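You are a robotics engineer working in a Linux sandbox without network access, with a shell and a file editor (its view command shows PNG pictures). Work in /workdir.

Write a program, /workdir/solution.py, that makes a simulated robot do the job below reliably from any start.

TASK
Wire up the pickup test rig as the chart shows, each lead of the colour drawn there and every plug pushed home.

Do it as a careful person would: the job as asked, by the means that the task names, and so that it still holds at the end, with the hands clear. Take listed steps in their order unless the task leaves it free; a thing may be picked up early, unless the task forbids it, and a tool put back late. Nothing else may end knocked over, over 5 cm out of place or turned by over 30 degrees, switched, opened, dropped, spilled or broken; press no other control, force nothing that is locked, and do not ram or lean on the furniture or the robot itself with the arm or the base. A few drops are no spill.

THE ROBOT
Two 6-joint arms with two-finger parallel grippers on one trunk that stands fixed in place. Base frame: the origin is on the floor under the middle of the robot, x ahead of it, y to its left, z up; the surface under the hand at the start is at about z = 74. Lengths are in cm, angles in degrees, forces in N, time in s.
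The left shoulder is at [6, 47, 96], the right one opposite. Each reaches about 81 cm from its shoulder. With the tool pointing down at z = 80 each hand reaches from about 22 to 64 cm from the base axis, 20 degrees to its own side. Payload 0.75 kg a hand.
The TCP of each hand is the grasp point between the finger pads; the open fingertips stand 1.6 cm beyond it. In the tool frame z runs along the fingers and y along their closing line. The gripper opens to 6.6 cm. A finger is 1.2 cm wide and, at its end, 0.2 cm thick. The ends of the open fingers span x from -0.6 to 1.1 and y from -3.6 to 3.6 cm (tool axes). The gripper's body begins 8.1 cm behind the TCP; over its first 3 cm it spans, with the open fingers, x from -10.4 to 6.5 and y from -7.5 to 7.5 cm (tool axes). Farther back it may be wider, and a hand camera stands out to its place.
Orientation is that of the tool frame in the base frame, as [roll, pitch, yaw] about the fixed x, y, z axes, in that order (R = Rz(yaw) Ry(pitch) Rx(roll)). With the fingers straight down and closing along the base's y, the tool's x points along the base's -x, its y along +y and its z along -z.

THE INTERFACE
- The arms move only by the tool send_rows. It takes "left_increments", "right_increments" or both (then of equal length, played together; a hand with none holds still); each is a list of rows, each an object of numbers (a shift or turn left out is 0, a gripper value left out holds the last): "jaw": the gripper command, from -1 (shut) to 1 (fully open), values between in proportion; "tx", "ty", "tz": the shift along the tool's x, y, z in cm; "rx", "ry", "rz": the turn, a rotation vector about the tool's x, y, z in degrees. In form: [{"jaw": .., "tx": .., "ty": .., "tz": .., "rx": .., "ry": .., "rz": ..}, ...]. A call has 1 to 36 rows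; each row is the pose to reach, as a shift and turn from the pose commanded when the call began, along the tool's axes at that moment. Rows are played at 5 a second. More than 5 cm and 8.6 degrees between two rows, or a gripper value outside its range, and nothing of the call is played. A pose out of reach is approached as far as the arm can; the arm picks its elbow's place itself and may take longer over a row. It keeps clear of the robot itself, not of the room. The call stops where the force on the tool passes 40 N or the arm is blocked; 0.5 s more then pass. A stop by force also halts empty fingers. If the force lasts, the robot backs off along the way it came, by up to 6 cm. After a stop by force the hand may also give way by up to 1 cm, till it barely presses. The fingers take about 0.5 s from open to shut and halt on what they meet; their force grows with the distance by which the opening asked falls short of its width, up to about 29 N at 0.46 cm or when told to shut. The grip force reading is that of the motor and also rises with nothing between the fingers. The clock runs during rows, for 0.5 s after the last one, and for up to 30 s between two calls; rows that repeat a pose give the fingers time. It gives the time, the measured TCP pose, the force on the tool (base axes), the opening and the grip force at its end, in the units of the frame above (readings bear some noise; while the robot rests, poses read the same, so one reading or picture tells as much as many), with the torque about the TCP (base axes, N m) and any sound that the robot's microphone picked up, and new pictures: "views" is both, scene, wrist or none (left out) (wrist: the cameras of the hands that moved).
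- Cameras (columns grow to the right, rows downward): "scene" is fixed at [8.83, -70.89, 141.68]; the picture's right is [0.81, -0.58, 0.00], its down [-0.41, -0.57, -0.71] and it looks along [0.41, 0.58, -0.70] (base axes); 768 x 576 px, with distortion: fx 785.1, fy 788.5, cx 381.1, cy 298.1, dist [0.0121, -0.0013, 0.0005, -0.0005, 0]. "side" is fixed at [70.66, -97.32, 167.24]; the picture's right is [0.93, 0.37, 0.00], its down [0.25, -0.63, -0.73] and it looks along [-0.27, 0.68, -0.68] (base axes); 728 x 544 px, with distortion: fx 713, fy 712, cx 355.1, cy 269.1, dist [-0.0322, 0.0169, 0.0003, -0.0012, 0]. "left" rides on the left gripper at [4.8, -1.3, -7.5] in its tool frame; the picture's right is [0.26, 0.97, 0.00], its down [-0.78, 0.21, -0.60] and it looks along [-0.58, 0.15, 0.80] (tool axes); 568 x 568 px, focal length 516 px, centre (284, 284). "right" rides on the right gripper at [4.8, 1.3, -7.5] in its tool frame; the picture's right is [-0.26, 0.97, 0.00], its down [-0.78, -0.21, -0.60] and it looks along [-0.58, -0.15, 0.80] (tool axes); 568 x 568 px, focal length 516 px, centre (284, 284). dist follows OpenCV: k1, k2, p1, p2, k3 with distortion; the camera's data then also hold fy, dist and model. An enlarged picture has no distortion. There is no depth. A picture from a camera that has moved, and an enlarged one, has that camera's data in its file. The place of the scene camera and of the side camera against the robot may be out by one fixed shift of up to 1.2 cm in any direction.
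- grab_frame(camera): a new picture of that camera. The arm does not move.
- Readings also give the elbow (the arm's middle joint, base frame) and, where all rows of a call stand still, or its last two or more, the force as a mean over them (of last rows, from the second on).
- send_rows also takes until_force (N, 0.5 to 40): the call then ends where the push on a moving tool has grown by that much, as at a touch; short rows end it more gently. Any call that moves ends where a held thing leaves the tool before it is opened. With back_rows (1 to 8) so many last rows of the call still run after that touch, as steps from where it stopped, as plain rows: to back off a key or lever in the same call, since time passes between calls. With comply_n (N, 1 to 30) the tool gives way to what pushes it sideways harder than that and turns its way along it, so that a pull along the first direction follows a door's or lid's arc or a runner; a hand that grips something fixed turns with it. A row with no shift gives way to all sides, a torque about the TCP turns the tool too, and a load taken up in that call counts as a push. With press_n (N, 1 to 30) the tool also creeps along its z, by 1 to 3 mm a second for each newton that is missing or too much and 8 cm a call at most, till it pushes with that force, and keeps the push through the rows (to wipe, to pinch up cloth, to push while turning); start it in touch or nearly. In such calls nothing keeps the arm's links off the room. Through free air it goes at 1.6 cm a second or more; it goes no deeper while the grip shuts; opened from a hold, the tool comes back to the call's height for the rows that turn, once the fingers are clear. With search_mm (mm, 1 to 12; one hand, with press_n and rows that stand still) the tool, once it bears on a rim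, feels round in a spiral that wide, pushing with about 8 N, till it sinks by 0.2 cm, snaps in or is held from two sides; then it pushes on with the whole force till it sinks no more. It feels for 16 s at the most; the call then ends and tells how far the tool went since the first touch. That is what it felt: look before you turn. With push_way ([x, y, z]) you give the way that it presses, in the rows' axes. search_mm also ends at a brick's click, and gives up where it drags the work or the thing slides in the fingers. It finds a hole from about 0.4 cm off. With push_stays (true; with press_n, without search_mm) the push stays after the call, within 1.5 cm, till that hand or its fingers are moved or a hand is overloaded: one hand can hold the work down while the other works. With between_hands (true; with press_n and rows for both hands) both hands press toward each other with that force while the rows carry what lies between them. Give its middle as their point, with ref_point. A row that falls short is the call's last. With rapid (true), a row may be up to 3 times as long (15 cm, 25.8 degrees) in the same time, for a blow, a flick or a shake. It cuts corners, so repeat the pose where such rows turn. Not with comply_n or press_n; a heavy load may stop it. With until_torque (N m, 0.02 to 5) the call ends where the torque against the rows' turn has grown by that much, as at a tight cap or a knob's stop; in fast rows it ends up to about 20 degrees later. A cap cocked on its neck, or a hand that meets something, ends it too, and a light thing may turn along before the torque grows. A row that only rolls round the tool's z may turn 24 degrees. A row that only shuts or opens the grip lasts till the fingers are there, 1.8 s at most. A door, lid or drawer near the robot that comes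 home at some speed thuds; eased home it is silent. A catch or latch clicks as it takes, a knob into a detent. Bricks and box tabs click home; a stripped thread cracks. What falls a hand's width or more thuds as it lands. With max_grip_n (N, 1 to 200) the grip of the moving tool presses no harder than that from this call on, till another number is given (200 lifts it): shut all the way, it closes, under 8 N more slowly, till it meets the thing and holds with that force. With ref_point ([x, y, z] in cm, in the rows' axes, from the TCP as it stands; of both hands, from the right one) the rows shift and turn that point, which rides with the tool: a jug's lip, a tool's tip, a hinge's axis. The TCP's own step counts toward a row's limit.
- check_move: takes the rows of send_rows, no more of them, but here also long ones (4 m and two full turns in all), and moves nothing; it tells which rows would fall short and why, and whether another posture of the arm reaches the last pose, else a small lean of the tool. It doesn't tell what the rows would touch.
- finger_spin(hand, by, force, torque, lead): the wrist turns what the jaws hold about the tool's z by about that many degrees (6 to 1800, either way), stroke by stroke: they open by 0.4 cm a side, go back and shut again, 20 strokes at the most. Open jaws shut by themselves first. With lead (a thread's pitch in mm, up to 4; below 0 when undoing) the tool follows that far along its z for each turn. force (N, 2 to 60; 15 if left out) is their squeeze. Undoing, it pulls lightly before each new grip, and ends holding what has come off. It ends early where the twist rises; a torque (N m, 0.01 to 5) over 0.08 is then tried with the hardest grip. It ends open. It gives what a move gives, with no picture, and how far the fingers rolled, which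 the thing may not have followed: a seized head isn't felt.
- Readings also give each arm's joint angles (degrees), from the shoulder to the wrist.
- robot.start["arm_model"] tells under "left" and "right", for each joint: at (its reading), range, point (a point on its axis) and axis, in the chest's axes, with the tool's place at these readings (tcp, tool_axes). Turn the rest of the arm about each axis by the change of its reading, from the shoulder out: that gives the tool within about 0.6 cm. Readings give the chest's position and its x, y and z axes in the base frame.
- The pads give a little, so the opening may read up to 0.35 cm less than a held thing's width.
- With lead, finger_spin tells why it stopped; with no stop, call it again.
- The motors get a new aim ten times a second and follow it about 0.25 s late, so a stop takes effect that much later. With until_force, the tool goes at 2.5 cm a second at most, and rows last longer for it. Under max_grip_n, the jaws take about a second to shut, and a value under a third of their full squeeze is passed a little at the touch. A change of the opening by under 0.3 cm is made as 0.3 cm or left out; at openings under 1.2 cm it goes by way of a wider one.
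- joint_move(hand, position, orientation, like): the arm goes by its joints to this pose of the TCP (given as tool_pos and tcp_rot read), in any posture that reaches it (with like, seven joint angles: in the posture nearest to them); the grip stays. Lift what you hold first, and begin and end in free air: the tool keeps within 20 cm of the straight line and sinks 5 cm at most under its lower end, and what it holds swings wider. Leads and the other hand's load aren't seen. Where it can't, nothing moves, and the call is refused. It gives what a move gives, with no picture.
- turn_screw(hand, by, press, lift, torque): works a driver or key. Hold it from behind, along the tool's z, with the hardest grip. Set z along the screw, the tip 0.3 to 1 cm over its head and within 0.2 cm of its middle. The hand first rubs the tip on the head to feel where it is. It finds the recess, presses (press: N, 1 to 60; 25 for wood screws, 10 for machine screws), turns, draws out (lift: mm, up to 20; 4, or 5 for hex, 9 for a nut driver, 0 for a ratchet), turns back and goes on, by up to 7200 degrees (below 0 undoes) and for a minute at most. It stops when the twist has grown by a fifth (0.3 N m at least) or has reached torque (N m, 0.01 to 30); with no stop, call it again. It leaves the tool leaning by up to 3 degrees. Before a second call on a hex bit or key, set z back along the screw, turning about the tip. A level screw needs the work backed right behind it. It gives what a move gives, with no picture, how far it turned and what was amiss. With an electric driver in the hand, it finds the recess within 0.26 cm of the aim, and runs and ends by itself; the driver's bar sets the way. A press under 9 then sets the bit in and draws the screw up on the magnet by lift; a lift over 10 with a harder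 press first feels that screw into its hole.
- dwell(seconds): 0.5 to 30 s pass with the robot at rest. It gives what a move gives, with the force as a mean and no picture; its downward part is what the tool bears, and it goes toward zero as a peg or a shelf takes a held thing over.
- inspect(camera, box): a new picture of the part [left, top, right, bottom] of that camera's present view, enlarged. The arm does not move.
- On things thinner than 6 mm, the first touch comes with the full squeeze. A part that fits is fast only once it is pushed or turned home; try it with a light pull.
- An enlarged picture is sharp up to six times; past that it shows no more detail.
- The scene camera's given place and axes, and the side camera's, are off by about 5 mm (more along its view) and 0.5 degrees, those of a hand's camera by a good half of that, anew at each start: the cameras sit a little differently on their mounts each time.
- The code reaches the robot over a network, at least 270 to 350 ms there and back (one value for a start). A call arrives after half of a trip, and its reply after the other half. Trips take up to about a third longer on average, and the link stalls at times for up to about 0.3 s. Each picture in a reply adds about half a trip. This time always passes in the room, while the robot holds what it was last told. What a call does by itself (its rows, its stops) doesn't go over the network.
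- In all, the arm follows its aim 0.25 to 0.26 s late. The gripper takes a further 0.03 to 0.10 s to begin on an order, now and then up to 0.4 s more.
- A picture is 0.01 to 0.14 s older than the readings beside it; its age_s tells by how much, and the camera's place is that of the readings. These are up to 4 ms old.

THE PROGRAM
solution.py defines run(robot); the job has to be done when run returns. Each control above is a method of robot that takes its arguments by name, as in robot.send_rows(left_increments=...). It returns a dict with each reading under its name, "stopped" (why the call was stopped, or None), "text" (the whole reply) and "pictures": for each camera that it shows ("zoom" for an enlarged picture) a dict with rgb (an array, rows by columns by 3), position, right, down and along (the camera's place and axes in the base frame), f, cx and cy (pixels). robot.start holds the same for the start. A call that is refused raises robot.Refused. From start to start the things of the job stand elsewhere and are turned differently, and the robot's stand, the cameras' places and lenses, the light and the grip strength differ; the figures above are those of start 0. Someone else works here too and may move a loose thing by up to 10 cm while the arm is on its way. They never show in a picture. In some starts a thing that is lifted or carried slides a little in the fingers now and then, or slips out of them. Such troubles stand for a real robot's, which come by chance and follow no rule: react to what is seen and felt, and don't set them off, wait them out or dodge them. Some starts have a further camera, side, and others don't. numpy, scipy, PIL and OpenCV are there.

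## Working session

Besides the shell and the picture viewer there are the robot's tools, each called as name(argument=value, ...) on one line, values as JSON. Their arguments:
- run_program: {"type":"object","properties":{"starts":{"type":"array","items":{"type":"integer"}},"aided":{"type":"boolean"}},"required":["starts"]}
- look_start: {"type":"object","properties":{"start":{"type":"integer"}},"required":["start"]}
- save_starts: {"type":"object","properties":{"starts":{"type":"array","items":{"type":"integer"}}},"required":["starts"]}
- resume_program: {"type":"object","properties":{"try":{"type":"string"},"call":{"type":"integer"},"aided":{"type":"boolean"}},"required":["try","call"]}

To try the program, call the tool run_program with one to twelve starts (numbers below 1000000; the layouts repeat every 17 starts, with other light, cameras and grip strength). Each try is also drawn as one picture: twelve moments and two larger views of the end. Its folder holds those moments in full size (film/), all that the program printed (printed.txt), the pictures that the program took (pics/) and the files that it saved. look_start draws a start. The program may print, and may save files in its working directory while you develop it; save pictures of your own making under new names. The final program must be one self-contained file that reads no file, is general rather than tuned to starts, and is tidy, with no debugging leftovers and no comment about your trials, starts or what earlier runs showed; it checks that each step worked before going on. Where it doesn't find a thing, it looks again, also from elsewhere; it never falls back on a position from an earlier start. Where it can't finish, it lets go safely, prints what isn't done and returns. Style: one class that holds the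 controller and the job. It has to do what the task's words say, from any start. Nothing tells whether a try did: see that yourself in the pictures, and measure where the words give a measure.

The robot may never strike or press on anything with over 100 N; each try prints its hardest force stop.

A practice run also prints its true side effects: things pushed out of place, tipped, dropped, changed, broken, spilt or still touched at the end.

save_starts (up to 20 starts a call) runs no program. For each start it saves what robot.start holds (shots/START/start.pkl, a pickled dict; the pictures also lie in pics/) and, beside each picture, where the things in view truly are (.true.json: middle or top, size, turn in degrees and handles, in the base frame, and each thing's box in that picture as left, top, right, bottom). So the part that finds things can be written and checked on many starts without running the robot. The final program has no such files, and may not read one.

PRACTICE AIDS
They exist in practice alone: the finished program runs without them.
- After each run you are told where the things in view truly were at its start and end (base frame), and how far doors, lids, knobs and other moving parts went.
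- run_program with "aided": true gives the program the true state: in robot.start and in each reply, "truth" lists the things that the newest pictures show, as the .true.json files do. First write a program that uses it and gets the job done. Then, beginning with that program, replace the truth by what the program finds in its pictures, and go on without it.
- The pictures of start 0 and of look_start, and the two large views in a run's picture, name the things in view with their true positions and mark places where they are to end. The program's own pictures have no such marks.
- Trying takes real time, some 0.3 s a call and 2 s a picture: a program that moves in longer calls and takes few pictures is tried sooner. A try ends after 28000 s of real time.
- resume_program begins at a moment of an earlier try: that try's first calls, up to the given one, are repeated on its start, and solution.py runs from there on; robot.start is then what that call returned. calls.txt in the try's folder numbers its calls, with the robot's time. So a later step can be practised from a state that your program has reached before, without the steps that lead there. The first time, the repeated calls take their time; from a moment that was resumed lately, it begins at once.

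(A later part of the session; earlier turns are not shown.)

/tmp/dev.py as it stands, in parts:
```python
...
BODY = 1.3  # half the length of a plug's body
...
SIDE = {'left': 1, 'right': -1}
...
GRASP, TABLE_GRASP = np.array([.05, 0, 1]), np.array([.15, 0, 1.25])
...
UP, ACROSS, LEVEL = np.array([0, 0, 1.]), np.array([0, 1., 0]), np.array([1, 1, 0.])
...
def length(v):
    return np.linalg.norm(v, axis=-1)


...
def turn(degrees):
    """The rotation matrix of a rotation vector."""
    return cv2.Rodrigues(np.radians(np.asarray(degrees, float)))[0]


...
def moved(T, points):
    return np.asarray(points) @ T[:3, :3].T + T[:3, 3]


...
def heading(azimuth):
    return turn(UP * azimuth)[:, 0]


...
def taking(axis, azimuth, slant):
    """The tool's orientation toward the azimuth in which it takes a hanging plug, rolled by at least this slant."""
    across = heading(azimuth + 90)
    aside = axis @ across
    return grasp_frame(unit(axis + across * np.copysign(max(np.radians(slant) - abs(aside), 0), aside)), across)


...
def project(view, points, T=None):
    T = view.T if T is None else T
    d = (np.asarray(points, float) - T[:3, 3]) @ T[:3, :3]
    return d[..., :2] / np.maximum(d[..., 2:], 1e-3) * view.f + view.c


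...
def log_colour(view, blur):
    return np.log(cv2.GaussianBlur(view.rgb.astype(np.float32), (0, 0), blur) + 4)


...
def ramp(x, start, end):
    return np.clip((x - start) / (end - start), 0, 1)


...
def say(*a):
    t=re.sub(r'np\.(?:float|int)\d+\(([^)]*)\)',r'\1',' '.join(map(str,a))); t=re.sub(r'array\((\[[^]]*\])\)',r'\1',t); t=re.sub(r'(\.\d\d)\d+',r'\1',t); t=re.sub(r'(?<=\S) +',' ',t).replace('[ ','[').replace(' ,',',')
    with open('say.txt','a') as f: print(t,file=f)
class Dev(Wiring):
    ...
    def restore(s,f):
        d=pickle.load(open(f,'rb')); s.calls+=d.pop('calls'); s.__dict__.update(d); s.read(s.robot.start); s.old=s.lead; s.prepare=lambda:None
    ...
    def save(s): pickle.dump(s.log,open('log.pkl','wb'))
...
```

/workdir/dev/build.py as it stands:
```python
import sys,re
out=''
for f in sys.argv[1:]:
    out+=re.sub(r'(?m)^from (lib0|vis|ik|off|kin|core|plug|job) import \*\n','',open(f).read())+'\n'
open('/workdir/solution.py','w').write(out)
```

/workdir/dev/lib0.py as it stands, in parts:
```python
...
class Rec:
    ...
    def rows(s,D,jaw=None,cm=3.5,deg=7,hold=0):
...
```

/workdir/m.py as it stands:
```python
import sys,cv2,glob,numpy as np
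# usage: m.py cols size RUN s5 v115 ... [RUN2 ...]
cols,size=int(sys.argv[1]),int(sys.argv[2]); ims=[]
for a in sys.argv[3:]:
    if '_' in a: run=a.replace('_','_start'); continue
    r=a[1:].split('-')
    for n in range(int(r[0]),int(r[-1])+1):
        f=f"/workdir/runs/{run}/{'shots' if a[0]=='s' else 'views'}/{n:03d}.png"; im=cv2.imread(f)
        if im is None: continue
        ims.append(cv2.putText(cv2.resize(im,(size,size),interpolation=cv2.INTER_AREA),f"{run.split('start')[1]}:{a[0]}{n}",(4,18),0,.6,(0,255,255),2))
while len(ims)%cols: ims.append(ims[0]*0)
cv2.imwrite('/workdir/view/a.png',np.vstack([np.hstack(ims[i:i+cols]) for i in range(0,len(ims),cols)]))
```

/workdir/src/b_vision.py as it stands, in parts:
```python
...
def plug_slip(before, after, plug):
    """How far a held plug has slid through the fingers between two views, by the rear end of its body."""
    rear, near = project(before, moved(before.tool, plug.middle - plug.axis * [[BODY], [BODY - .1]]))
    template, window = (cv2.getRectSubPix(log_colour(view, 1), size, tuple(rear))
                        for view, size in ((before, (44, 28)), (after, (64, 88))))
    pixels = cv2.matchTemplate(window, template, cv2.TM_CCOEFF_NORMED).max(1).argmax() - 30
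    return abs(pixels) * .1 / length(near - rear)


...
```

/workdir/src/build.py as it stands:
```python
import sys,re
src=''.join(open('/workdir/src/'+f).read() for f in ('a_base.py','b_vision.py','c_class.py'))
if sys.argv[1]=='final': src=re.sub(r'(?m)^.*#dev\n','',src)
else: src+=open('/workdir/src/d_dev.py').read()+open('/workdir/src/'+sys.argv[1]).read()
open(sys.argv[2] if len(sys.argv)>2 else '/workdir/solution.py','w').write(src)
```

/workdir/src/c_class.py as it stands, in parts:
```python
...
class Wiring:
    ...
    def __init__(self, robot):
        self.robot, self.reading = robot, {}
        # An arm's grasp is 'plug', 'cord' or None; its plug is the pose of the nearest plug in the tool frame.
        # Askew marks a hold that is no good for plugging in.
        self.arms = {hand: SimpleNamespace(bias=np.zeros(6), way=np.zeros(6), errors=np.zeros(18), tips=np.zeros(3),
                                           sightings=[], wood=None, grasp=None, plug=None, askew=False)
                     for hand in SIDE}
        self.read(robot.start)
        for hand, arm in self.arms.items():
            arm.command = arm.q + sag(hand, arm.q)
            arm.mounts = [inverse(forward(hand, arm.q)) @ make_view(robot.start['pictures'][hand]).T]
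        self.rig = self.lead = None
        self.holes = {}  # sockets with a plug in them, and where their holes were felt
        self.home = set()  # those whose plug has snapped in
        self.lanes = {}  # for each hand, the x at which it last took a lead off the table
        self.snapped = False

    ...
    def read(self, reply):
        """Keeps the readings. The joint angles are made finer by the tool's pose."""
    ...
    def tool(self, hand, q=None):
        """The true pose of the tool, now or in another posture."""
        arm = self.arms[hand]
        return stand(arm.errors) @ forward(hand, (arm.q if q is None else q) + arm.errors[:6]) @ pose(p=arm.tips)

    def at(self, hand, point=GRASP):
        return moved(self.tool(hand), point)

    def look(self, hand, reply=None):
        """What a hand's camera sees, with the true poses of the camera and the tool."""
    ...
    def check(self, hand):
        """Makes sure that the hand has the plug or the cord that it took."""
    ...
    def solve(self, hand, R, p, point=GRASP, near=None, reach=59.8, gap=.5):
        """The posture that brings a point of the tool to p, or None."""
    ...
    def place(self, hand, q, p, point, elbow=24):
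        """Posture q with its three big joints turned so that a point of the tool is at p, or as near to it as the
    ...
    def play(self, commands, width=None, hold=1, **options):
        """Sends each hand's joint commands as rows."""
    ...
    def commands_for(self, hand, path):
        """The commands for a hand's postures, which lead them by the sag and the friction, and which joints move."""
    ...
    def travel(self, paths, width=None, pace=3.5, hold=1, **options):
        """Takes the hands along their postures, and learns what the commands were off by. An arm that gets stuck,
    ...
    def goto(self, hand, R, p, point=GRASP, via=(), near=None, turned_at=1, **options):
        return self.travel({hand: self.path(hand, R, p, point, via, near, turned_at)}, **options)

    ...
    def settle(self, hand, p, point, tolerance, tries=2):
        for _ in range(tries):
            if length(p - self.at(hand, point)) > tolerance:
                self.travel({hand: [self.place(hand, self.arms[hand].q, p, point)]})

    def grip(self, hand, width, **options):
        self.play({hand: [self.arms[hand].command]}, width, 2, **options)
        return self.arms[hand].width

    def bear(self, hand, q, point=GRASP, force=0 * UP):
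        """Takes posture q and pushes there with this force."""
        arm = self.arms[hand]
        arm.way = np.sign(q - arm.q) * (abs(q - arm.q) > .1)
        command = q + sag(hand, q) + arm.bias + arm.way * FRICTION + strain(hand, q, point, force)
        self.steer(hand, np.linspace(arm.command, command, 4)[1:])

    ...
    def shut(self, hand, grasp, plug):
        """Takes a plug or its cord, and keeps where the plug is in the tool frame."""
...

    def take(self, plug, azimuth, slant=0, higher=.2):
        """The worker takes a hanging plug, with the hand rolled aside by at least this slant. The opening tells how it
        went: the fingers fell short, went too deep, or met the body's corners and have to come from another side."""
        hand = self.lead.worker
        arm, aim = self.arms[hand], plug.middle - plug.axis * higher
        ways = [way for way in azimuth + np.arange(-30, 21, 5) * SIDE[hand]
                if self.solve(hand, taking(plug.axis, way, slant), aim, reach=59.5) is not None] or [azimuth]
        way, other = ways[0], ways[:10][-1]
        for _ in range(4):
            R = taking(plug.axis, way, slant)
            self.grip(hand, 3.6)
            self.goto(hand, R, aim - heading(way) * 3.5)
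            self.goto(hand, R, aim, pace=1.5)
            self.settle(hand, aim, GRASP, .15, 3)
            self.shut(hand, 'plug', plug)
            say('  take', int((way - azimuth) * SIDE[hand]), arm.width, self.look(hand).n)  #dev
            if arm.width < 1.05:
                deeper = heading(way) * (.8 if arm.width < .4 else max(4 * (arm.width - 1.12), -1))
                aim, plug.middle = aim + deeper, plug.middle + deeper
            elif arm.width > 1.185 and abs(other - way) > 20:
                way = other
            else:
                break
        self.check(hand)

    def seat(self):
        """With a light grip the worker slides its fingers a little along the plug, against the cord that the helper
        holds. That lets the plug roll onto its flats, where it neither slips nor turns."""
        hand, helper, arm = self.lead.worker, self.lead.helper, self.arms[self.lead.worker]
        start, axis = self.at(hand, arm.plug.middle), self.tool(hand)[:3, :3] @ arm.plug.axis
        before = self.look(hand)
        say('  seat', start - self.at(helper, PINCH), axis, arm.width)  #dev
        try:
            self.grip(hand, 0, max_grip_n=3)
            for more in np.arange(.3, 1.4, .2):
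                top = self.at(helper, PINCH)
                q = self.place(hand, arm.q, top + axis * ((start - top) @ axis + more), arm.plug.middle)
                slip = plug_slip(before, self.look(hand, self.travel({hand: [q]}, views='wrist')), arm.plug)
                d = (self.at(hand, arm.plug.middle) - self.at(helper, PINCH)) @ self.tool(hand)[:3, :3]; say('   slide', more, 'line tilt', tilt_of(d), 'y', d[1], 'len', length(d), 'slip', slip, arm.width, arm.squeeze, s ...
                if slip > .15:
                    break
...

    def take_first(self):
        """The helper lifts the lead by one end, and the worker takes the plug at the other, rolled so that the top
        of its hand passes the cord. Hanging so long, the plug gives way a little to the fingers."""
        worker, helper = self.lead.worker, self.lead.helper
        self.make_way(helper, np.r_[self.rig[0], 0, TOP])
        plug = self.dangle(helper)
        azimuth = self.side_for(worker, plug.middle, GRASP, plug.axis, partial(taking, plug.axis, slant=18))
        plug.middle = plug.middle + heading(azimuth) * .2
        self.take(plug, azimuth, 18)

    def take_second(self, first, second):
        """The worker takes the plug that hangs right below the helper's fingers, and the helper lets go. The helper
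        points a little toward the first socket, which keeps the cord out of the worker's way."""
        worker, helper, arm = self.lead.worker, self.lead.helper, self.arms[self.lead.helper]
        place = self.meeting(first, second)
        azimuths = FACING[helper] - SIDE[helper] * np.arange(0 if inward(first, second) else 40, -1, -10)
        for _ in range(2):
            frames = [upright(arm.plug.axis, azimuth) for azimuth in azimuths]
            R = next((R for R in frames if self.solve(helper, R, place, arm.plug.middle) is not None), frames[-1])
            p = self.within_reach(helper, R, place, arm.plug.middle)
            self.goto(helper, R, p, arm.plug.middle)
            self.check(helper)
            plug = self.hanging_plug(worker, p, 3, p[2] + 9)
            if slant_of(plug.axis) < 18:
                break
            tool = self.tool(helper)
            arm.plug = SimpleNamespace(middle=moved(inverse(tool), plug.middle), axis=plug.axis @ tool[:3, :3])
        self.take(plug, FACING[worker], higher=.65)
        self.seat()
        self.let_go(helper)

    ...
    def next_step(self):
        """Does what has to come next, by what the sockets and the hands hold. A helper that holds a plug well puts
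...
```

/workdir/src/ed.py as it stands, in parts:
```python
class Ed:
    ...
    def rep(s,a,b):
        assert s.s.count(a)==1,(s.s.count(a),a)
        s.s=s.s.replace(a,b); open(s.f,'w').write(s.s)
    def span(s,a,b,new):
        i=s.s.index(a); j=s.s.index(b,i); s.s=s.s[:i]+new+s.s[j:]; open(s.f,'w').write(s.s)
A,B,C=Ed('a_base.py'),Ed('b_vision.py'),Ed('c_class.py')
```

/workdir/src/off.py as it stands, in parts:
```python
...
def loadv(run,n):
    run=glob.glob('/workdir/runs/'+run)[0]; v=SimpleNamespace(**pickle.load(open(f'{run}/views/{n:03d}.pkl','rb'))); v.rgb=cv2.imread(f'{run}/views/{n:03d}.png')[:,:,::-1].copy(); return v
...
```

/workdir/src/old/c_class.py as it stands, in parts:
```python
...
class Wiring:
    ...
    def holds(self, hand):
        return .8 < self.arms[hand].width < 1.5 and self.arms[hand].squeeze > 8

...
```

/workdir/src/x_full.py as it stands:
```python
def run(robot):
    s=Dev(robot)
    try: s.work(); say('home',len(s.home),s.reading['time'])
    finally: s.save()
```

```bash
cd /workdir; for r in 044 045 046 050; do echo == $r; for d in runs/${r}_start*; do echo "$(basename $d) $(grep -c '^FAIL' $d/say.txt)F $(grep -c SABOT $d/say.txt)sab $(grep -c 'SHALLOW' $d/say.txt)S $(grep -c 'NO ENTRY' $d/say.txt)N $(grep -c CAPPED $d/say.txt)cap $(tail -1 $d/say.txt | cut -c1-30) | $(grep '^FAIL' $d/say.txt | grep -v purpose | cut -c6-42 | tr '\n' ';' | cut -c1-150)"; done; done
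```

```text
== 044
044_start35 3F 0sab 2S 0N 0cap home 14 2026.9 | the plug does not snap into tone out ;the right hand does not have the plug;the plug has turned in the fingers ca;
044_start45 0F 0sab 0S 0N 0cap home 14 1689.5 | 
044_start47 4F 0sab 1S 0N 0cap home 14 2061.9 | the left hand does not reach that far;the plug has turned in the fingers ca;the plug does not snap into tone in c;the left hand does not have the plug
044_start48 0F 0sab 0S 0N 0cap home 14 1644.3 | 
044_start49 0F 0sab 0S 0N 0cap home 14 1640.4 | 
044_start53 5F 0sab 0S 4N 1cap home 12 1999.8 | the right hand does not reach that fa;the right hand does not reach that fa;the plug has turned in the fingers ca;the left hand does not have the plug
044_start57 0F 0sab 0S 0N 0cap home 14 1642.3 | 
044_start58 2F 0sab 0S 0N 0cap home 14 2027.3 | stopped in row 1 (right hand): the fo;stopped in row 9 (left hand): the hel;
044_start59 5F 0sab 0S 0N 1cap home 8 1249.2 | the left hand does not have the plug ;stopped in row 9 (left hand): the hel;the left hand does not reach that far;the left hand does not reach that fa
044_start61 1F 0sab 0S 0N 0cap home 14 1754.1 | the plug is no longer there call 101 ;
044_start68 3F 0sab 2S 2N 0cap home 14 2094.5 | stopped in row 9 (left hand): the hel;the plug has turned in the fingers ca;the plug has turned in the fingers ca;
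044_start73 0F 0sab 0S 0N 0cap home 14 1741.7 | 
== 045
045_start35 2F 0sab 3S 0N 0cap home 14 2323.2 | the plug has turned in the fingers ca;the plug has turned in the fingers ca;
045_start38 0F 0sab 0S 0N 0cap home 14 1681.0 | 
045_start45 0F 0sab 0S 0N 0cap home 14 1790.6 | 
045_start46 5F 0sab 2S 1N 1cap home 13 2481.0 | stopped in row 1 (left hand): the for;the plug has turned in the fingers ca;the plug has turned in the fingers ca;the plug does not snap into amp powe
045_start47 5F 0sab 0S 0N 1cap home 12 1679.1 | stopped in row 6 (right hand): the ar;stopped in row 7 (right hand): the fo;stopped in row 7 (right hand): the fo;stopped in row 7 (right hand): the f
045_start48 0F 0sab 0S 0N 0cap home 14 1753.3 | 
045_start49 4F 0sab 1S 0N 0cap home 14 2180.7 | the plug has turned in the fingers ca;no plug hangs there call 388 [1.08, 6;no plug hangs there call 400 [1.08, 6;the cord is caught call 420 [1.08, 0
045_start50 1F 0sab 0S 0N 0cap home 14 1845.4 | the right hand does not have the plug;
045_start53 1F 0sab 1S 0N 0cap home 14 1951.5 | the plug has turned in the fingers ca;
045_start58 5F 0sab 1S 2N 1cap home 5 1877.5 | the plug has turned in the fingers ca;the plug has turned in the fingers ca;the plug has turned in the fingers ca;the left hand does not have the plug
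045_start59 0F 0sab 0S 0N 0cap home 14 1662.3 | 
045_start68 0F 0sab 0S 0N 0cap home 14 1703.7 | 
== 046
046_start35 6F 1sab 0S 0N 1cap home 7 1420.6 | the right hand does not have the cord;the right hand does not have the cord;the right hand does not have the cord;the left hand does not reach that fa
046_start38 0F 0sab 0S 1N 0cap home 14 1708.3 | 
046_start45 8F 3sab 0S 0N 1cap home 9 1911.0 | no plug hangs there call 187 [1.1, 6.;no plug hangs there call 199 [1.07, 6;no plug hangs there call 211 [1.07, 6;the right hand does not have the cor
046_start46 0F 0sab 0S 1N 0cap home 14 1756.9 | 
046_start47 0F 0sab 0S 0N 0cap home 14 1740.9 | 
046_start48 5F 3sab 0S 3N 0cap home 14 2222.9 | stopped in row 4 (right hand): the fo;the plug has turned in the fingers ca;
046_start49 7F 2sab 0S 0N 1cap home 3 1158.1 | no plug hangs there call 102 [1.23, 6;no plug hangs there call 118 [1.23, 6;no plug hangs there call 134 [1.23, 6;the plug has turned in the fingers c
046_start50 6F 1sab 0S 0N 1cap home 4 1171.7 | no plug hangs there call 104 [1.23, 6;no plug hangs there call 120 [1.2, 6.;no plug hangs there call 136 [1.2, 6.;the plug has turned in the fingers c
046_start53 5F 1sab 0S 1N 0cap home 14 2253.6 | stopped in row 1 (left hand): the for;no plug hangs there call 207 [1.16, 6;no plug hangs there call 223 [1.16, 6;no plug hangs there call 239 [1.16, 
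046_start58 3F 1sab 0S 3N 0cap home 14 2249.7 | stopped in row 1 (right hand): the fo;the plug has turned in the fingers ca;
046_start59 7F 2sab 0S 0N 1cap home 3 966.9 | no plug hangs there call 106 [1.2, 6.;no plug hangs there call 120 [1.14, 6;no plug hangs there call 136 [1.14, 6;no plug hangs there call 303 [1.09, 
046_start68 7F 2sab 0S 0N 1cap home 5 1346.9 | no plug hangs there call 189 [1.2, 6.;no plug hangs there call 205 [1.2, 6.;no plug hangs there call 221 [1.16, 6;no plug hangs there call 402 [6.6, 1
== 050
050_start35 0F 0sab 0S 0N 0cap home 14 1747.3 | 
050_start38 0F 0sab 0S 0N 0cap home 14 1695.3 | 
050_start45 1F 1sab 0S 0N 0cap home 14 1890.0 | 
050_start46 0F 0sab 0S 0N 0cap home 14 1781.5 | 
050_start47 0F 0sab 0S 0N 0cap home 14 1804.6 | 
050_start48 5F 0sab 2S 2N 1cap home 0 676.5 | the plug does not go into selector mi;the right hand does not have the cord;the right hand does not have the cord;the right hand does not have the cor
050_start49 3F 2sab 1S 1N 0cap home 14 2201.6 | the plug has turned in the fingers ca;
050_start50 3F 2sab 0S 0N 0cap home 14 2059.3 | the right hand does not have the plug;
050_start53 1F 1sab 0S 0N 0cap home 14 1804.0 | 
050_start58 5F 0sab 0S 4N 1cap home 9 1741.1 | stopped in row 2 (right hand): the he;the plug has turned in the fingers ca;the plug has turned in the fingers ca;stopped in row 7 (left hand): the fo
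050_start59 2F 2sab 0S 0N 0cap home 14 1846.4 | 
050_start68 0F 0sab 0S 0N 0cap home 14 1784.0 | 
```

```bash
cd /workdir; cat src/x_seat.py; ls runs/050_start48/states | head -8; head -3 runs/050_start48/calls.txt; ls runs | tail -16; grep -n 'seat\|take ' runs/047_start*/say.txt | head -20 | cut -c1-160
```

```text
class W(Dev):
    def find_hole(s,hand,*a):
        r=Dev.find_hole(s,hand,*a)
        if s.done<3:
            s.done+=1; s.shift(hand,UP*4); s.shift(hand,UP*9); s.arms[hand].askew=True; raise RuntimeError('on purpose')
        return r
def run(robot):
    s=W(robot); s.restore(STATE); s.done=0
    for a in s.arms.values(): a.moving=None
    try:
        for _ in range(14):
            if s.home>=set(s.lead.sockets): break
            try: s.next_step()
            except RuntimeError as e: say('FAIL',e); s.regroup()
    finally: s.save()
STATE='/workdir/runs/046_start47/states/0067.pkl'
LIGHT=3
0024.pkl
0035.pkl
0045.pkl
0073.pkl
0100.pkl
0174.pkl
0188.pkl
0201.pkl
1 4.0 s send_rows
2 5.0 s joint_move
3 8.6 s send_rows
046_start68
047_start47
048_start47
049_start47
050_start35
050_start38
050_start45
050_start46
050_start47
050_start48
050_start49
050_start50
050_start53
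050_start58
050_start59
050_start68
3:  take -30 1.17 4
4:  seat 7.13 [0.22 -0.23 0.02] 1.17
11:  seated 1.09 30.1 12
26:  take -30 1.1 24
27:  seat 6.00 [0.06 -0.12 0.01] 1.1
34:  seated 1.09 30.0 32
```

```bash
cd /workdir/src; cat > x_exp.py <<'E'
def wide_slip(before, after, plug):
    rear, near = project(before, moved(before.tool, plug.middle - plug.axis * [[BODY], [BODY - .1]]))
    template, window = (cv2.getRectSubPix(log_colour(view, 1), size, tuple(rear))
                        for view, size in ((before, (44, 28)), (after, (84, 228))))
    pixels = cv2.matchTemplate(window, template, cv2.TM_CCOEFF_NORMED).max(1).argmax() - 100
    return pixels * .1 / length(near - rear)
class W(Dev):
    def tr(s,hand):
        ts=[t for t in s.truth or [] if t['name']==s.lead.colour+' plug' and length(np.array(t['centre'])-s.at(hand))<3]
        return [(t['centre'],t.get('tilt'),t.get('yaw')) for t in ts]
    def take(s,plug,azimuth,slant=0,higher=.2):
        hand=s.lead.worker; arm=s.arms[hand]; aim=plug.middle-plug.axis*.55
        def go(way):
            R=taking(plug.axis,way,0); s.grip(hand,3.6); s.goto(hand,R,aim-heading(way)*3.5); s.goto(hand,R,aim,pace=1.5); s.settle(hand,aim,GRASP,.15,3)
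        for d in (-25,-10,5,15):
            way=azimuth+d*SIDE[hand]
            go(way); s.shut(hand,'plug',plug); v0=s.look(hand); say('take',d,arm.width,v0.n,s.tr(hand))
            ws=[]
            for _ in range(3):
                s.grip(hand,1.6); ws.append(s.grip(hand,0))
            say('  regrips',ws)
            s.grip(hand,1.6); s.grip(hand,0,max_grip_n=1); v0=s.look(hand); say('  light',arm.width,arm.squeeze,s.tr(hand))
            start,axis=s.at(hand,arm.plug.middle),s.tool(hand)[:3,:3]@arm.plug.axis
            try:
                for more in np.arange(.2,1.3,.15):
                    q=s.place(hand,arm.q,start+axis*more,arm.plug.middle)
                    slip=wide_slip(v0,s.look(hand,s.travel({hand:[q]},views='wrist')),arm.plug)
                    say('   slide',more,'moved',(s.at(hand,arm.plug.middle)-start)@axis,'slip',slip,arm.width,arm.squeeze)
                    if slip>.15: break
            except RuntimeError as e: say('  stop',str(e)[:70])
            s.grip(hand,0,max_grip_n=200); v=s.look(hand); say('  seated',arm.width,'slip',wide_slip(v0,v,arm.plug),v.n,s.tr(hand))
            s.grip(hand,1.6); s.grip(hand,0); s.look(hand); say('  again',arm.width,s.tr(hand))
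            # closing on the move
            aim=aim-plug.axis*.3; go(way); aim=aim+plug.axis*.3; s.grip(hand,1.6); v0=s.look(hand)
            start=s.at(hand); qs=[s.place(hand,arm.q,start+plug.axis*m,GRASP) for m in np.linspace(.1,.9,7)]
            try: s.play({hand:list(s.commands_for(hand,qs)[1:])},0,1,max_grip_n=2)
            except RuntimeError as e: say('  stop',str(e)[:70])
            w=arm.width; s.grip(hand,0,max_grip_n=200); v=s.look(hand); say('  moving',w,arm.width,'moved',(s.at(hand)-start)@plug.axis,'slip',wide_slip(v0,v,arm.plug),v.n,s.tr(hand))
        raise KeyboardInterrupt
def run(robot):
    s=W(robot); s.restore(STATE)
    try: s.next_step()
    except KeyboardInterrupt: pass
    finally: s.save()
STATE='/workdir/runs/050_start48/states/0073.pkl'
E
python3 build.py x_exp.py
```

```text
(no output)
```

resume_program(try="050_start48", call=73, aided=true)

```text
start 48: the program ran to its end; ended at 432 s after 131 calls; force stops 0; side effects: tr middle lead a is still touched; tr middle lead is still touched; picture: runs/051_start48/film.png
truly, at the start (base frame, cm): blue lead middle [59.1, 29.5, 74.3]; blue plug middle [58.8, 20.0, 74.6], turned 122.0 degrees; blue plug middle [54.9, 20.9, 74.6], turned 33.0 degrees; yellow lead middle [44.6, 33.9, 74.3]; yellow plug middle [46.7, 24.6, 74.6], turned 115.0 degrees; yellow plug middle [42.7, 24.5, 74.6], turned 124.0 degrees; red lead middle [34.6, 34.7, 74.4]; red plug middle [38.8, 26.0, 74.6], turned 26.0 degrees; red plug middle [34.9, 26.0, 74.6], turned 36.0 degrees; black lead middle [30.0, 34.4, 74.4]; black plug middle [31.3, 25.4, 74.6], turned -104.0 degrees; black plug middle [27.6, 24.8, 74.6], turned 153.0 degrees; green lead middle [51.4, -38.6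, 74.3]; green plug middle [53.8, -29.4, 74.6], turned 46.0 degrees; green plug middle [49.8, -29.3, 74.6], turned 133.0 degrees; black lead middle [35.4, -33.2, 74.3]
truly, at the end (base frame, cm): blue lead middle [59.1, 29.5, 74.3]; blue plug middle [58.8, 20.0, 74.6], turned 122.0 degrees; blue plug middle [54.9, 20.9, 74.6], turned 33.0 degrees; yellow lead middle [50.0, -1.5, 92.8]; yellow plug middle [44.5, -1.9, 90.7], turned 110.0 degrees; yellow plug middle [51.7, -1.5, 79.3], turned 101.0 degrees; red lead middle [34.6, 34.7, 74.4]; red plug middle [38.8, 26.0, 74.6], turned 26.0 degrees; red plug middle [34.9, 26.0, 74.6], turned 36.0 degrees; black lead middle [30.0, 34.4, 74.4]; black plug middle [31.3, 25.4, 74.6], turned -104.0 degrees; black plug middle [27.6, 24.8, 74.6], turned 153.0 degrees; green lead middle [51.4, -38.6, 74.3]; green plug middle [53.8, -29.4, 74.6], turned 46.0 degrees; green plug middle [49.8, -29.3, 74.6], turned 133.0 degrees; black lead middle [35.4, -33.2, 74.3]
```

```bash
cd /workdir; cat runs/051_start48/say.txt | cut -c1-130
```

```text
 step yellow ['middle pickup'] [] None cord call 75 t 240.0
  hanging [2, 3] [([-0.19, -0.37, 0.11], [-0.03, -0.09, -1. ], 0.77)]
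take -25 1.18 4 [([44.6, -1.8, 91.1], 6, 106.0)]
  regrips [1.16, 1.18, 1.18]
  light 1.31 0.9 [([44.7, -1.8, 91.1], 6, 106.0)]
   slide 0.2 moved -0.02 slip 0.0 1.29 0.7
   slide 0.35 moved 0.43 slip 0.44 1.22 2.2
  seated 1.12 slip 0.44 8 [([44.6, -1.8, 91.0], 6, 92.0)]
  again 1.12 [([44.6, -1.9, 91.0], 7, 93.0)]
  moving 1.2 1.08 moved 0.53 slip 0.51 11 [([44.7, -2.0, 91.0], 7, 90.0)]
take -10 1.08 12 [([44.4, -1.8, 91.0], 7, 102.0)]
  regrips [1.1, 1.1, 1.1]
  light 1.18 2.4 [([44.3, -1.8, 91.0], 8, 101.0)]
   slide 0.2 moved -0.03 slip 0.0 1.18 3.1
   slide 0.35 moved 0.43 slip 0.42 1.18 2.0
  seated 1.08 slip 0.42 16 [([44.2, -1.7, 90.9], 6, 100.0)]
  again 1.1 [([44.1, -1.9, 91.0], 8, 102.0)]
  moving 1.18 1.08 moved 0.29 slip 0.03 19 [([44.7, -2.1, 90.8], 8, 100.0)]
take 5 1.1 20 [([44.5, -1.9, 90.9], 7, 103.0)]
  regrips [1.1, 1.12, 1.1]
  light 1.2 2.1 [([44.5, -1.8, 90.9], 6, 110.0)]
   slide 0.2 moved 0.03 slip 0.0 1.2 2.4
   slide 0.35 moved 0.34 slip 0.23 1.2 2.1
  seated 1.08 slip 0.23 24 [([44.5, -1.8, 90.7], 6, 113.0)]
  again 1.16 [([44.4, -1.9, 90.8], 7, 103.0)]
  moving 1.2 1.1 moved 0.39 slip 0.36 27 [([44.5, -2.0, 90.8], 7, 109.0)]
take 15 1.16 28 [([44.5, -1.8, 90.9], 6, 104.0)]
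  regrips [1.18, 1.18, 1.18]
  light 1.29 1.2 [([44.6, -1.7, 91.0], 6, 103.0)]
   slide 0.2 moved -0.08 slip -0.11 1.29 0.5
   slide 0.35 moved 0.47 slip 0.26 1.25 2.1
  seated 1.16 slip 0.26 32 [([44.5, -1.6, 90.8], 5, 107.0)]
  again 1.18 [([44.6, -1.7, 90.9], 5, 105.0)]
  moving 1.25 1.14 moved 0.50 slip 0.28 35 [([44.5, -1.9, 90.7], 7, 110.0)]
```

```bash
cd /workdir/src; python3 - <<'E'
s=open('x_exp.py').read()
a=s.index("        for d in (-25"); b=s.index("        raise KeyboardInterrupt")
s=s[:a]+'''        for d,force,more in ((-22,1,.65),(-22,2,.75),(-30,2,.75),(8,1,.65),(8,2,.75),(15,2,.75),(15,1,.65),(0,2,.75),(8,3,.85)):
            way=azimuth+d*SIDE[hand]
            go(way); s.shut(hand,'plug',plug); v0=s.look(hand); say('take',d,force,arm.width,v0.n,s.tr(hand))
            s.grip(hand,0,max_grip_n=force); w,f=arm.width,arm.squeeze
            start,axis=s.at(hand),s.tool(hand)[:3,:3]@arm.plug.axis
            try: s.travel({hand:[s.place(hand,arm.q,start+axis*more,GRASP)]},pace=.1)
            except RuntimeError as e: say('  stop',str(e)[:70])
            w2,f2=arm.width,arm.squeeze
            s.grip(hand,0,max_grip_n=200); v=s.look(hand); say('  light',w,f,'->',w2,f2,'seated',arm.width,'moved',(s.at(hand)-start)@axis,'slip',wide_slip(v0,v,arm.plug),v.n,s.tr(hand))
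'''+s[b:]
s=s.replace('plug.axis*.55','plug.axis*.7')
open('x_exp.py','w').write(s)
E
python3 build.py x_exp.py
```

```text
(no output)
```

resume_program(try="050_start48", call=73, aided=true)

```text
start 48: the program ran to its end; ended at 407 s after 100 calls; force stops 0; side effects: tr middle lead a is still touched; tr middle lead is still touched; picture: runs/052_start48/film.png
truly, at the start (base frame, cm): blue lead middle [59.1, 29.5, 74.3]; blue plug middle [58.8, 20.0, 74.6], turned 122.0 degrees; blue plug middle [54.9, 20.9, 74.6], turned 33.0 degrees; yellow lead middle [44.6, 33.9, 74.3]; yellow plug middle [46.7, 24.6, 74.6], turned 115.0 degrees; yellow plug middle [42.7, 24.5, 74.6], turned 124.0 degrees; red lead middle [34.6, 34.7, 74.4]; red plug middle [38.8, 26.0, 74.6], turned 26.0 degrees; red plug middle [34.9, 26.0, 74.6], turned 36.0 degrees; black lead middle [30.0, 34.4, 74.4]; black plug middle [31.3, 25.4, 74.6], turned -104.0 degrees; black plug middle [27.6, 24.8, 74.6], turned 153.0 degrees; green lead middle [51.4, -38.6, 74.3]; green plug middle [53.8, -29.4, 74.6], turned 46.0 degrees; green plug middle [49.8, -29.3, 74.6], turned 133.0 degrees; black lead middle [35.4, -33.2, 74.3]
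truly, at the end (base frame, cm): blue lead middle [59.1, 29.5, 74.3]; blue plug middle [58.8, 20.0, 74.6], turned 122.0 degrees; blue plug middle [54.9, 20.9, 74.6], turned 33.0 degrees; yellow lead middle [50.0, -1.5, 92.8]; yellow plug middle [44.7, -2.2, 90.6], turned 112.0 degrees; yellow plug middle [51.7, -1.5, 79.3], turned 101.0 degrees; red lead middle [34.6, 34.7, 74.4]; red plug middle [38.8, 26.0, 74.6], turned 26.0 degrees; red plug middle [34.9, 26.0, 74.6], turned 36.0 degrees; black lead middle [30.0, 34.4, 74.4]; black plug middle [31.3, 25.4, 74.6], turned -104.0 degrees; black plug middle [27.6, 24.8, 74.6], turned 153.0 degrees; green lead middle [51.4, -38.6, 74.3]; green plug middle [53.8, -29.4, 74.6], turned 46.0 degrees; green plug middle [49.8, -29.3, 74.6], turned 133.0 degrees; black lead middle [35.4, -33.2, 74.3]
```

```bash
cd /workdir; cat runs/052_start48/say.txt | cut -c1-130
```

```text
 step yellow ['middle pickup'] [] None cord call 75 t 240.0
  hanging [2, 3] [([-0.26, -0.3, 0.09], [-0.03, -0.08, -1. ], 0.76)]
take -22 1 1.14 4 [([44.6, -1.8, 91.1], 6, 106.0)]
  light 1.25 3.0 -> 1.25 2.9 seated 1.14 moved 0.17 slip 0.0 5 [([44.7, -2.1, 91.0], 6, 106.0)]
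take -22 2 1.1 6 [([44.7, -2.0, 91.0], 5, 94.0)]
  light 1.2 2.9 -> 1.2 3.1 seated 1.1 moved 0.30 slip 0.03 7 [([44.8, -2.1, 90.8], 7, 92.0)]
take -30 2 1.2 8 [([44.5, -1.9, 91.0], 7, 106.0)]
  light 1.29 3.3 -> 1.29 3.1 seated 1.2 moved 0.05 slip 0.01 9 [([44.7, -2.0, 90.9], 7, 106.0)]
take 8 1 1.12 10 [([44.4, -2.0, 91.0], 8, 111.0)]
  light 1.2 2.3 -> 1.2 3.0 seated 1.1 moved 0.07 slip 0.0 11 [([44.6, -2.2, 90.8], 8, 112.0)]
take 8 2 1.14 12 [([44.5, -1.9, 90.9], 7, 108.0)]
  light 1.22 3.1 -> 1.2 2.6 seated 1.1 moved 0.01 slip -0.09 13 [([44.7, -2.1, 90.8], 9, 114.0)]
take 15 2 1.14 14 [([44.4, -2.0, 90.8], 9, 108.0)]
  light 1.23 3.8 -> 1.23 3.1 seated 1.12 moved 0.23 slip 0.03 15 [([44.6, -2.3, 90.7], 9, 111.0)]
take 15 1 1.12 16 [([44.5, -2.0, 90.8], 8, 108.0)]
  light 1.23 2.6 -> 1.22 1.9 seated 1.12 moved 0.31 slip 0.22 17 [([44.7, -2.3, 90.7], 10, 117.0)]
take 0 2 1.1 18 [([44.4, -2.0, 90.8], 8, 107.0)]
  light 1.18 3.5 -> 1.18 3.2 seated 1.08 moved 0.15 slip 0.01 19 [([44.6, -2.2, 90.7], 9, 109.0)]
take 8 3 1.1 20 [([44.5, -2.0, 90.8], 8, 112.0)]
  light 1.18 4.5 -> 1.18 4.2 seated 1.1 moved 0.16 slip -0.01 21 [([44.7, -2.2, 90.6], 8, 112.0)]
```

```bash
cd /workdir; cat src/off.py; cat > /tmp/ws.py <<'E'
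exec(open('/workdir/src/off.py').read())
import glob,re
def slip2(before, after, plug, W, H):
    rear, near = project(before, moved(before.tool, plug.middle - plug.axis * [[BODY], [BODY - .1]]))
    template, window = (cv2.getRectSubPix(log_colour(view, 1), size, tuple(rear))
                        for view, size in ((before, (44, 28)), (after, (44+2*W, 28+2*H))))
    pixels = cv2.matchTemplate(window, template, cv2.TM_CCOEFF_NORMED).max(1).argmax() - H
    return abs(pixels) * .1 / length(near - rear)
ax=np.array([.766,0,.643]); rows=[]
for d in sorted(glob.glob('runs/050_start*')):
    T=open(d+'/say.txt').read(); r=d[5:]
    for m in re.finditer(r'take \S+ ([\d.]+) (\d+)\n  seat [^\n]*\n(?:   slide[^\n]*\n)+  seated ([\d.]+) \S+ (\d+)\n(?:[^\n]*\n){3}  in hand \d+ \[([^]]*)\] was \[([^]]*)\] tilt ([\d.]+)',T):
        b,a=loadv(r,int(m[2])+1),loadv(r,int(m[4])); mid=np.array(m[5].split(),float)
        plug=SimpleNamespace(middle=GRASP+ax*.65,axis=ax)
        s1,s2=slip2(b,a,plug,10,30),slip2(b,a,plug,16,80)
        rows.append((r[9:],int(m[2]),float(m[1]),float(m[3]),s1,s2,mid@ax,mid@ax+s2,float(m[7])))
R=np.array([x[2:] for x in rows]); print(len(R),'start axial',np.percentile(R[:,5],[0,5,25,50,75,95,100]))
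for x in rows:
    if abs(x[4]-x[5])>.02 or not 1.15<x[7]<1.8: print(x[0],x[1],np.round(x[2:],2))
E
python3 /tmp/ws.py
```

```text
import sys,pickle,glob,subprocess
subprocess.run(['python3','/workdir/src/build.py','x_full.py','/tmp/dev.py']); exec(open('/tmp/dev.py').read())
say=lambda *a:print(*a)
def loadv(run,n):
    run=glob.glob('/workdir/runs/'+run)[0]; v=SimpleNamespace(**pickle.load(open(f'{run}/views/{n:03d}.pkl','rb'))); v.rgb=cv2.imread(f'{run}/views/{n:03d}.png')[:,:,::-1].copy(); return v
def savei(im,f='/workdir/view/a.png'): cv2.imwrite(f,np.clip(im,0,255).astype(np.uint8)[:,:,::-1])
85 start axial [0.93 1.2  1.37 1.47 1.58 1.76 2.08]
35 39 [ 1.15  1.1   0.48  0.85  0.34  1.19 45.19]
35 178 [ 1.15  1.1   0.59  0.67  0.71  1.38 48.04]
38 110 [ 1.13  1.09  0.42  0.94  0.65  1.59 49.56]
38 179 [ 1.11  1.07  0.55  0.66  0.93  1.59 49.46]
38 214 [ 1.11  1.09  0.55  0.59  0.88  1.47 47.07]
45 38 [ 1.13  1.1   0.29  1.06  0.42  1.48 50.92]
45 76 [ 1.13  1.1   0.23  0.8   0.66  1.46 49.38]
45 112 [ 1.16  1.1   0.34  0.96  0.69  1.65 50.47]
45 273 [ 1.1   1.1   0.57  0.61  0.89  1.5  48.31]
46 181 [ 1.12  1.09  0.55  0.64  0.77  1.41 47.  ]
46 216 [ 1.12  1.09  0.53  0.75  0.63  1.37 48.03]
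47 39 [ 1.1   1.08  0.02  1.14  0.31  1.44 57.07]
47 112 [ 1.12  1.08  0.37  0.66  0.74  1.41 49.61]
47 147 [ 1.09  1.08  0.5   0.97  0.52  1.49 48.52]
47 184 [ 1.22  1.21  0.55  0.63  0.81  1.44 47.37]
48 39 [ 1.14  1.1   0.04  1.29  0.07  1.36 50.27]
49 39 [ 1.14  1.11  0.06  0.98  0.49  1.47 49.24]
49 55 [ 1.14  1.11  0.29  0.8   0.68  1.48 50.31]
49 145 [ 1.14  1.08  0.12  0.92  0.42  1.33 40.23]
49 229 [ 1.23  1.14  0.61  1.42  0.08  1.51 49.89]
50 38 [ 1.15  1.1   0.57  1.32 -0.16  1.16 53.96]
50 115 [ 1.1   1.1   0.42  0.69  0.98  1.67 54.12]
50 217 [ 1.15  1.12  0.46  0.82  0.49  1.32 49.75]
50 252 [ 1.1   1.1   0.31  0.69  0.67  1.36 48.54]
50 289 [ 1.1   1.1   0.04  0.04  2.04  2.08 51.84]
53 63 [ 1.12  1.08  0.45  0.45  1.42  1.87 51.12]
53 113 [ 1.12  1.08  0.58  0.62  0.7   1.31 45.7 ]
53 148 [ 1.12  1.08  0.54  0.84  0.74  1.58 44.96]
58 38 [ 1.12  1.09  0.37  1.41  0.43  1.83 49.96]
58 118 [ 1.12  1.09  0.08  0.08  0.85  0.93 41.65]
58 200 [ 1.09  1.09  0.38  0.67  0.52  1.19 35.92]
59 38 [ 1.09  1.08  0.19  0.65  0.82  1.47 52.55]
59 72 [ 1.14  1.09  0.24  0.81  0.73  1.54 53.27]
59 88 [ 1.1   1.08  0.55  0.68  0.92  1.61 52.14]
59 191 [ 1.16  1.1   0.36  0.94  0.49  1.43 48.28]
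68 38 [ 1.12  1.08  0.17  1.03  0.48  1.51 52.15]
68 213 [ 1.1   1.08  0.44  0.44  1.39  1.83 51.43]
```

```bash
cd /workdir/src; cp c_class.py old/c_class_050.py; cp b_vision.py old/b_vision_050.py; cat ed.py; python3 - <<'E'
from ed import *
B.rep("(after, (64, 88))))","(after, (76, 188))))")
B.rep(".max(1).argmax() - 30",".max(1).argmax() - 80")
C.rep("""                                           sightings=[], wood=None, grasp=None, plug=None, askew=False)""",
"""                                           moving=None, sightings=[], wood=None, grasp=None, plug=None, askew=False)""")
C.span("    def take(self","    def take_first",'''    def take(self, plug, azimuth, slant=0, higher=.2):
        """The worker takes a hanging plug, with the hand rolled aside by at least this slant. The opening tells how it
        went: the fingers fell short, went too deep, or met the body's corners and have to come from another side."""
        hand = self.lead.worker
        arm, aim = self.arms[hand], plug.middle - plug.axis * higher
        ways = [way for way in azimuth + np.arange(-30, 21, 5) * SIDE[hand]
                if self.solve(hand, taking(plug.axis, way, slant), aim, reach=59.5) is not None] or [azimuth]
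        widths = dict.fromkeys((ways[0], ways[-1], ways[len(ways) // 2]), 0)
        for _ in range(6):
            way = min(widths, key=widths.get)
            R = taking(plug.axis, way, slant)
            self.grip(hand, 3.6)
            self.goto(hand, R, aim - heading(way) * 3.5)
            self.goto(hand, R, aim, pace=1.5)
            self.settle(hand, aim, GRASP, .15, 3)
            self.shut(hand, 'plug', plug)
            say('  take', int((way - azimuth) * SIDE[hand]), arm.width, self.look(hand).n)  #dev
            if arm.width < 1.05:
                deeper = heading(way) * (.8 if arm.width < .4 else max(4 * (arm.width - 1.12), -1))
                aim, plug.middle = aim + deeper, plug.middle + deeper
                continue
            widths[way] = arm.width
            if arm.width < max(1.145, min(widths.values()) + .025):
                break
        self.check(hand)

    def seat(self):
        """With a light grip the worker slides its fingers a little along the plug, against the cord that the helper
        holds. That lets the plug roll onto its flats, where it neither slips nor turns."""
        hand, arm = self.lead.worker, self.arms[self.lead.worker]
        start, axis, before = self.at(hand), self.tool(hand)[:3, :3] @ arm.plug.axis, self.look(hand)
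        try:
            self.grip(hand, 0, max_grip_n=1)
            for more in np.arange(.4, 1.9, .2):
                self.bear(hand, self.place(hand, arm.q, start + axis * more, GRASP))
                slip = plug_slip(before, self.look(hand), arm.plug)
                say('   slide', more, 'moved', (self.at(hand) - start) @ self.tool(hand)[:3, :3] @ turn(ACROSS * 50), 'slip', slip, arm.width, arm.squeeze, self.nview)  #dev
                if slip > .35:
                    break
        finally:
            self.grip(hand, 0, max_grip_n=200)
        arm.plug.middle = arm.plug.middle - arm.plug.axis * slip
        say('  seated', arm.width, slip, self.look(hand).n)  #dev
        self.check(hand)
        if slip > 1:
            arm.grasp = None
            raise RuntimeError('the plug has slid too far through the fingers')

''')
C.rep("higher=.65)","higher=.7)")
E
python3 - <<'E'
s=open('/workdir/src/x_exp.py').read()
a=s.index("        for d,force"); b=s.index("        raise KeyboardInterrupt")
s=s[:a]+'''        for d in (-22,-30,8,15,20,0,-25,12):
            way=azimuth+d*SIDE[hand]
            go(way); s.shut(hand,'plug',plug); v0=s.look(hand); say('take',d,arm.width,v0.n,s.tr(hand))
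            try: s.seat()
            except RuntimeError as e: say('  stop',str(e)[:70])
            say('  ',s.tr(hand))
'''+s[b:]
open('/workdir/src/x_exp.py','w').write(s)
E
python3 build.py x_exp.py
```

```text
class Ed:
    def __init__(s,f): s.f='/workdir/src/'+f; s.s=open(s.f).read()
    def rep(s,a,b):
        assert s.s.count(a)==1,(s.s.count(a),a)
        s.s=s.s.replace(a,b); open(s.f,'w').write(s.s)
    def span(s,a,b,new):
        i=s.s.index(a); j=s.s.index(b,i); s.s=s.s[:i]+new+s.s[j:]; open(s.f,'w').write(s.s)
A,B,C=Ed('a_base.py'),Ed('b_vision.py'),Ed('c_class.py')
```

resume_program(try="050_start48", call=73, aided=true)

```text
start 48: the program ran to its end; ended at 426 s after 147 calls; force stops 0; side effects: tr middle lead a is still touched; tr middle lead is still touched; picture: runs/053_start48/film.png
truly, at the start (base frame, cm): blue lead middle [59.1, 29.5, 74.3]; blue plug middle [58.8, 20.0, 74.6], turned 122.0 degrees; blue plug middle [54.9, 20.9, 74.6], turned 33.0 degrees; yellow lead middle [44.6, 33.9, 74.3]; yellow plug middle [46.7, 24.6, 74.6], turned 115.0 degrees; yellow plug middle [42.7, 24.5, 74.6], turned 124.0 degrees; red lead middle [34.6, 34.7, 74.4]; red plug middle [38.8, 26.0, 74.6], turned 26.0 degrees; red plug middle [34.9, 26.0, 74.6], turned 36.0 degrees; black lead middle [30.0, 34.4, 74.4]; black plug middle [31.3, 25.4, 74.6], turned -104.0 degrees; black plug middle [27.6, 24.8, 74.6], turned 153.0 degrees; green lead middle [51.4, -38.6, 74.3]; green plug middle [53.8, -29.4, 74.6], turned 46.0 degrees; green plug middle [49.8, -29.3, 74.6], turned 133.0 degrees; black lead middle [35.4, -33.2, 74.3]
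truly, at the end (base frame, cm): blue lead middle [59.1, 29.5, 74.3]; blue plug middle [58.8, 20.0, 74.6], turned 122.0 degrees; blue plug middle [54.9, 20.9, 74.6], turned 33.0 degrees; yellow lead middle [49.8, -0.8, 92.6]; yellow plug middle [44.6, -2.2, 90.3], turned 123.0 degrees; yellow plug middle [51.7, -1.5, 79.3], turned 101.0 degrees; red lead middle [34.6, 34.7, 74.4]; red plug middle [38.8, 26.0, 74.6], turned 26.0 degrees; red plug middle [34.9, 26.0, 74.6], turned 36.0 degrees; black lead middle [30.0, 34.4, 74.4]; black plug middle [31.3, 25.4, 74.6], turned -104.0 degrees; black plug middle [27.6, 24.8, 74.6], turned 153.0 degrees; green lead middle [51.4, -38.6, 74.3]; green plug middle [53.8, -29.4, 74.6], turned 46.0 degrees; green plug middle [49.8, -29.3, 74.6], turned 133.0 degrees; black lead middle [35.4, -33.2, 74.3]
```

```bash
cd /workdir; cat runs/053_start48/say.txt | cut -c1-130
```

```text
 step yellow ['middle pickup'] [] None cord call 75 t 240.0
  hanging [2, 3] [([-0.26, -0.32, 0.12], [-0.03, -0.09, -1. ], 0.76)]
take -22 1.16 4 [([44.5, -1.8, 91.1], 6, 108.0)]
   slide 0.4 moved [-0.12 0.17 0.06] slip 0.01 1.25 3.0 6
   slide 0.60 moved [-0.09 0.17 0.18] slip 0.01 1.25 2.7 7
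   slide 0.80 moved [-0.09 0.15 0.24] slip 0.01 1.25 2.4 8
   slide 1.00 moved [-0.05 0.06 0.66] slip 0.52 1.22 0.7 9
  seated 1.12 0.52 10
   [([44.5, -1.8, 90.8], 5, 96.0)]
take -30 1.22 11 [([44.5, -1.9, 90.9], 7, 107.0)]
   slide 0.4 moved [-0.04 0.01 0.12] slip 0.01 1.29 2.3 13
   slide 0.60 moved [-0.03 0.03 0.16] slip 0.01 1.29 2.7 14
   slide 0.80 moved [-0.07 0.11 0.42] slip 0.21 1.29 2.8 15
   slide 1.00 moved [-0.02 -0.01 0.75] slip 0.51 1.27 1.4 16
  seated 1.16 0.51 17
   [([44.5, -1.9, 90.6], 6, 100.0)]
take 8 1.1 18 [([44.5, -2.0, 90.8], 7, 113.0)]
   slide 0.4 moved [-0.02 0.08 0.07] slip 0.0 1.2 2.7 20
   slide 0.60 moved [-0.13 0.02 0.13] slip 0.03 1.2 2.5 21
   slide 0.80 moved [-0.05 0.06 0.55] slip 0.38 1.18 2.1 22
  seated 1.08 0.38 23
   [([44.6, -2.1, 90.6], 8, 118.0)]
take 15 1.12 24 [([44.4, -2.0, 90.8], 7, 108.0)]
   slide 0.4 moved [-0.14 0.21 0. ] slip 0.01 1.23 2.7 26
   slide 0.60 moved [-0.16 0.21 0.09] slip 0.05 1.23 2.9 27
   slide 0.80 moved [-0.01 0.25 0.64] slip 0.55 1.22 2.0 28
  seated 1.1 0.55 29
   [([44.6, -1.8, 90.6], 6, 120.0)]
take 20 1.2 30 [([44.3, -2.0, 90.7], 7, 107.0)]
   slide 0.4 moved [-0.13 -0.01 0.08] slip 0.01 1.29 3.6 32
   slide 0.60 moved [-0.16 0.03 0.18] slip 0.0 1.29 3.0 33
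   slide 0.80 moved [0.01 0.16 0.78] slip 0.52 1.22 1.6 34
  seated 1.12 0.52 35
   [([44.4, -2.1, 90.6], 7, 124.0)]
take 0 1.1 36 [([44.5, -2.2, 90.7], 8, 118.0)]
   slide 0.4 moved [-0.1 0.03 0.13] slip 0.01 1.2 2.6 38
   slide 0.60 moved [-0.16 0.02 0.19] slip 0.0 1.2 2.0 39
   slide 0.80 moved [-0.17 0.02 0.51] slip 0.38 1.18 1.7 40
  seated 1.08 0.38 41
   [([44.5, -2.3, 90.6], 10, 113.0)]
take -25 1.23 42 [([44.5, -2.2, 90.6], 8, 123.0)]
   slide 0.4 moved [-0.07 -0. 0.06] slip 0.0 1.31 1.9 44
   slide 0.60 moved [-0.11 0.01 0.11] slip 0.0 1.31 2.8 45
   slide 0.80 moved [-0.05 0.02 0.77] slip 0.57 1.31 1.9 46
  seated 1.23 0.57 47
   [([44.6, -2.3, 90.4], 8, 116.0)]
take 12 1.1 48 [([44.6, -2.0, 90.5], 7, 128.0)]
   slide 0.4 moved [-0.04 -0.02 0.04] slip 0.01 1.2 2.2 50
   slide 0.60 moved [-0.1 0.07 0.12] slip 0.01 1.2 2.8 51
   slide 0.80 moved [-0.16 0.07 0.19] slip 0.03 1.2 2.6 52
   slide 1.00 moved [-0.15 -0.01 0.39] slip 0.19 1.18 2.7 53
   slide 1.20 moved [-0.11 0.02 0.64] slip 0.38 1.18 2.4 54
  seated 1.08 0.38 55
   [([44.6, -2.2, 90.3], 7, 123.0)]
```

```bash
cd /workdir/src; python3 - <<'E'
from ed import *
C.rep("""        try:
            self.grip(hand, 0, max_grip_n=1)
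            for more in np.arange(.4, 1.9, .2):""","""        enough = .4 + .3 * ramp(arm.width, 1.1, 1.16)
        try:
            self.grip(hand, 0, max_grip_n=1)
            for more in np.arange(.5, 2.2, .2):""")
C.rep("if slip > .35:","if slip > enough:")
C.rep("if slip > 1:","if slip > 1.2:")
C.rep("higher=.7)","higher=.85)")
E
cd /workdir; python3 m.py 3 520 050_48 v80-82 s2 s4 s8
```

```text
(no output)
```

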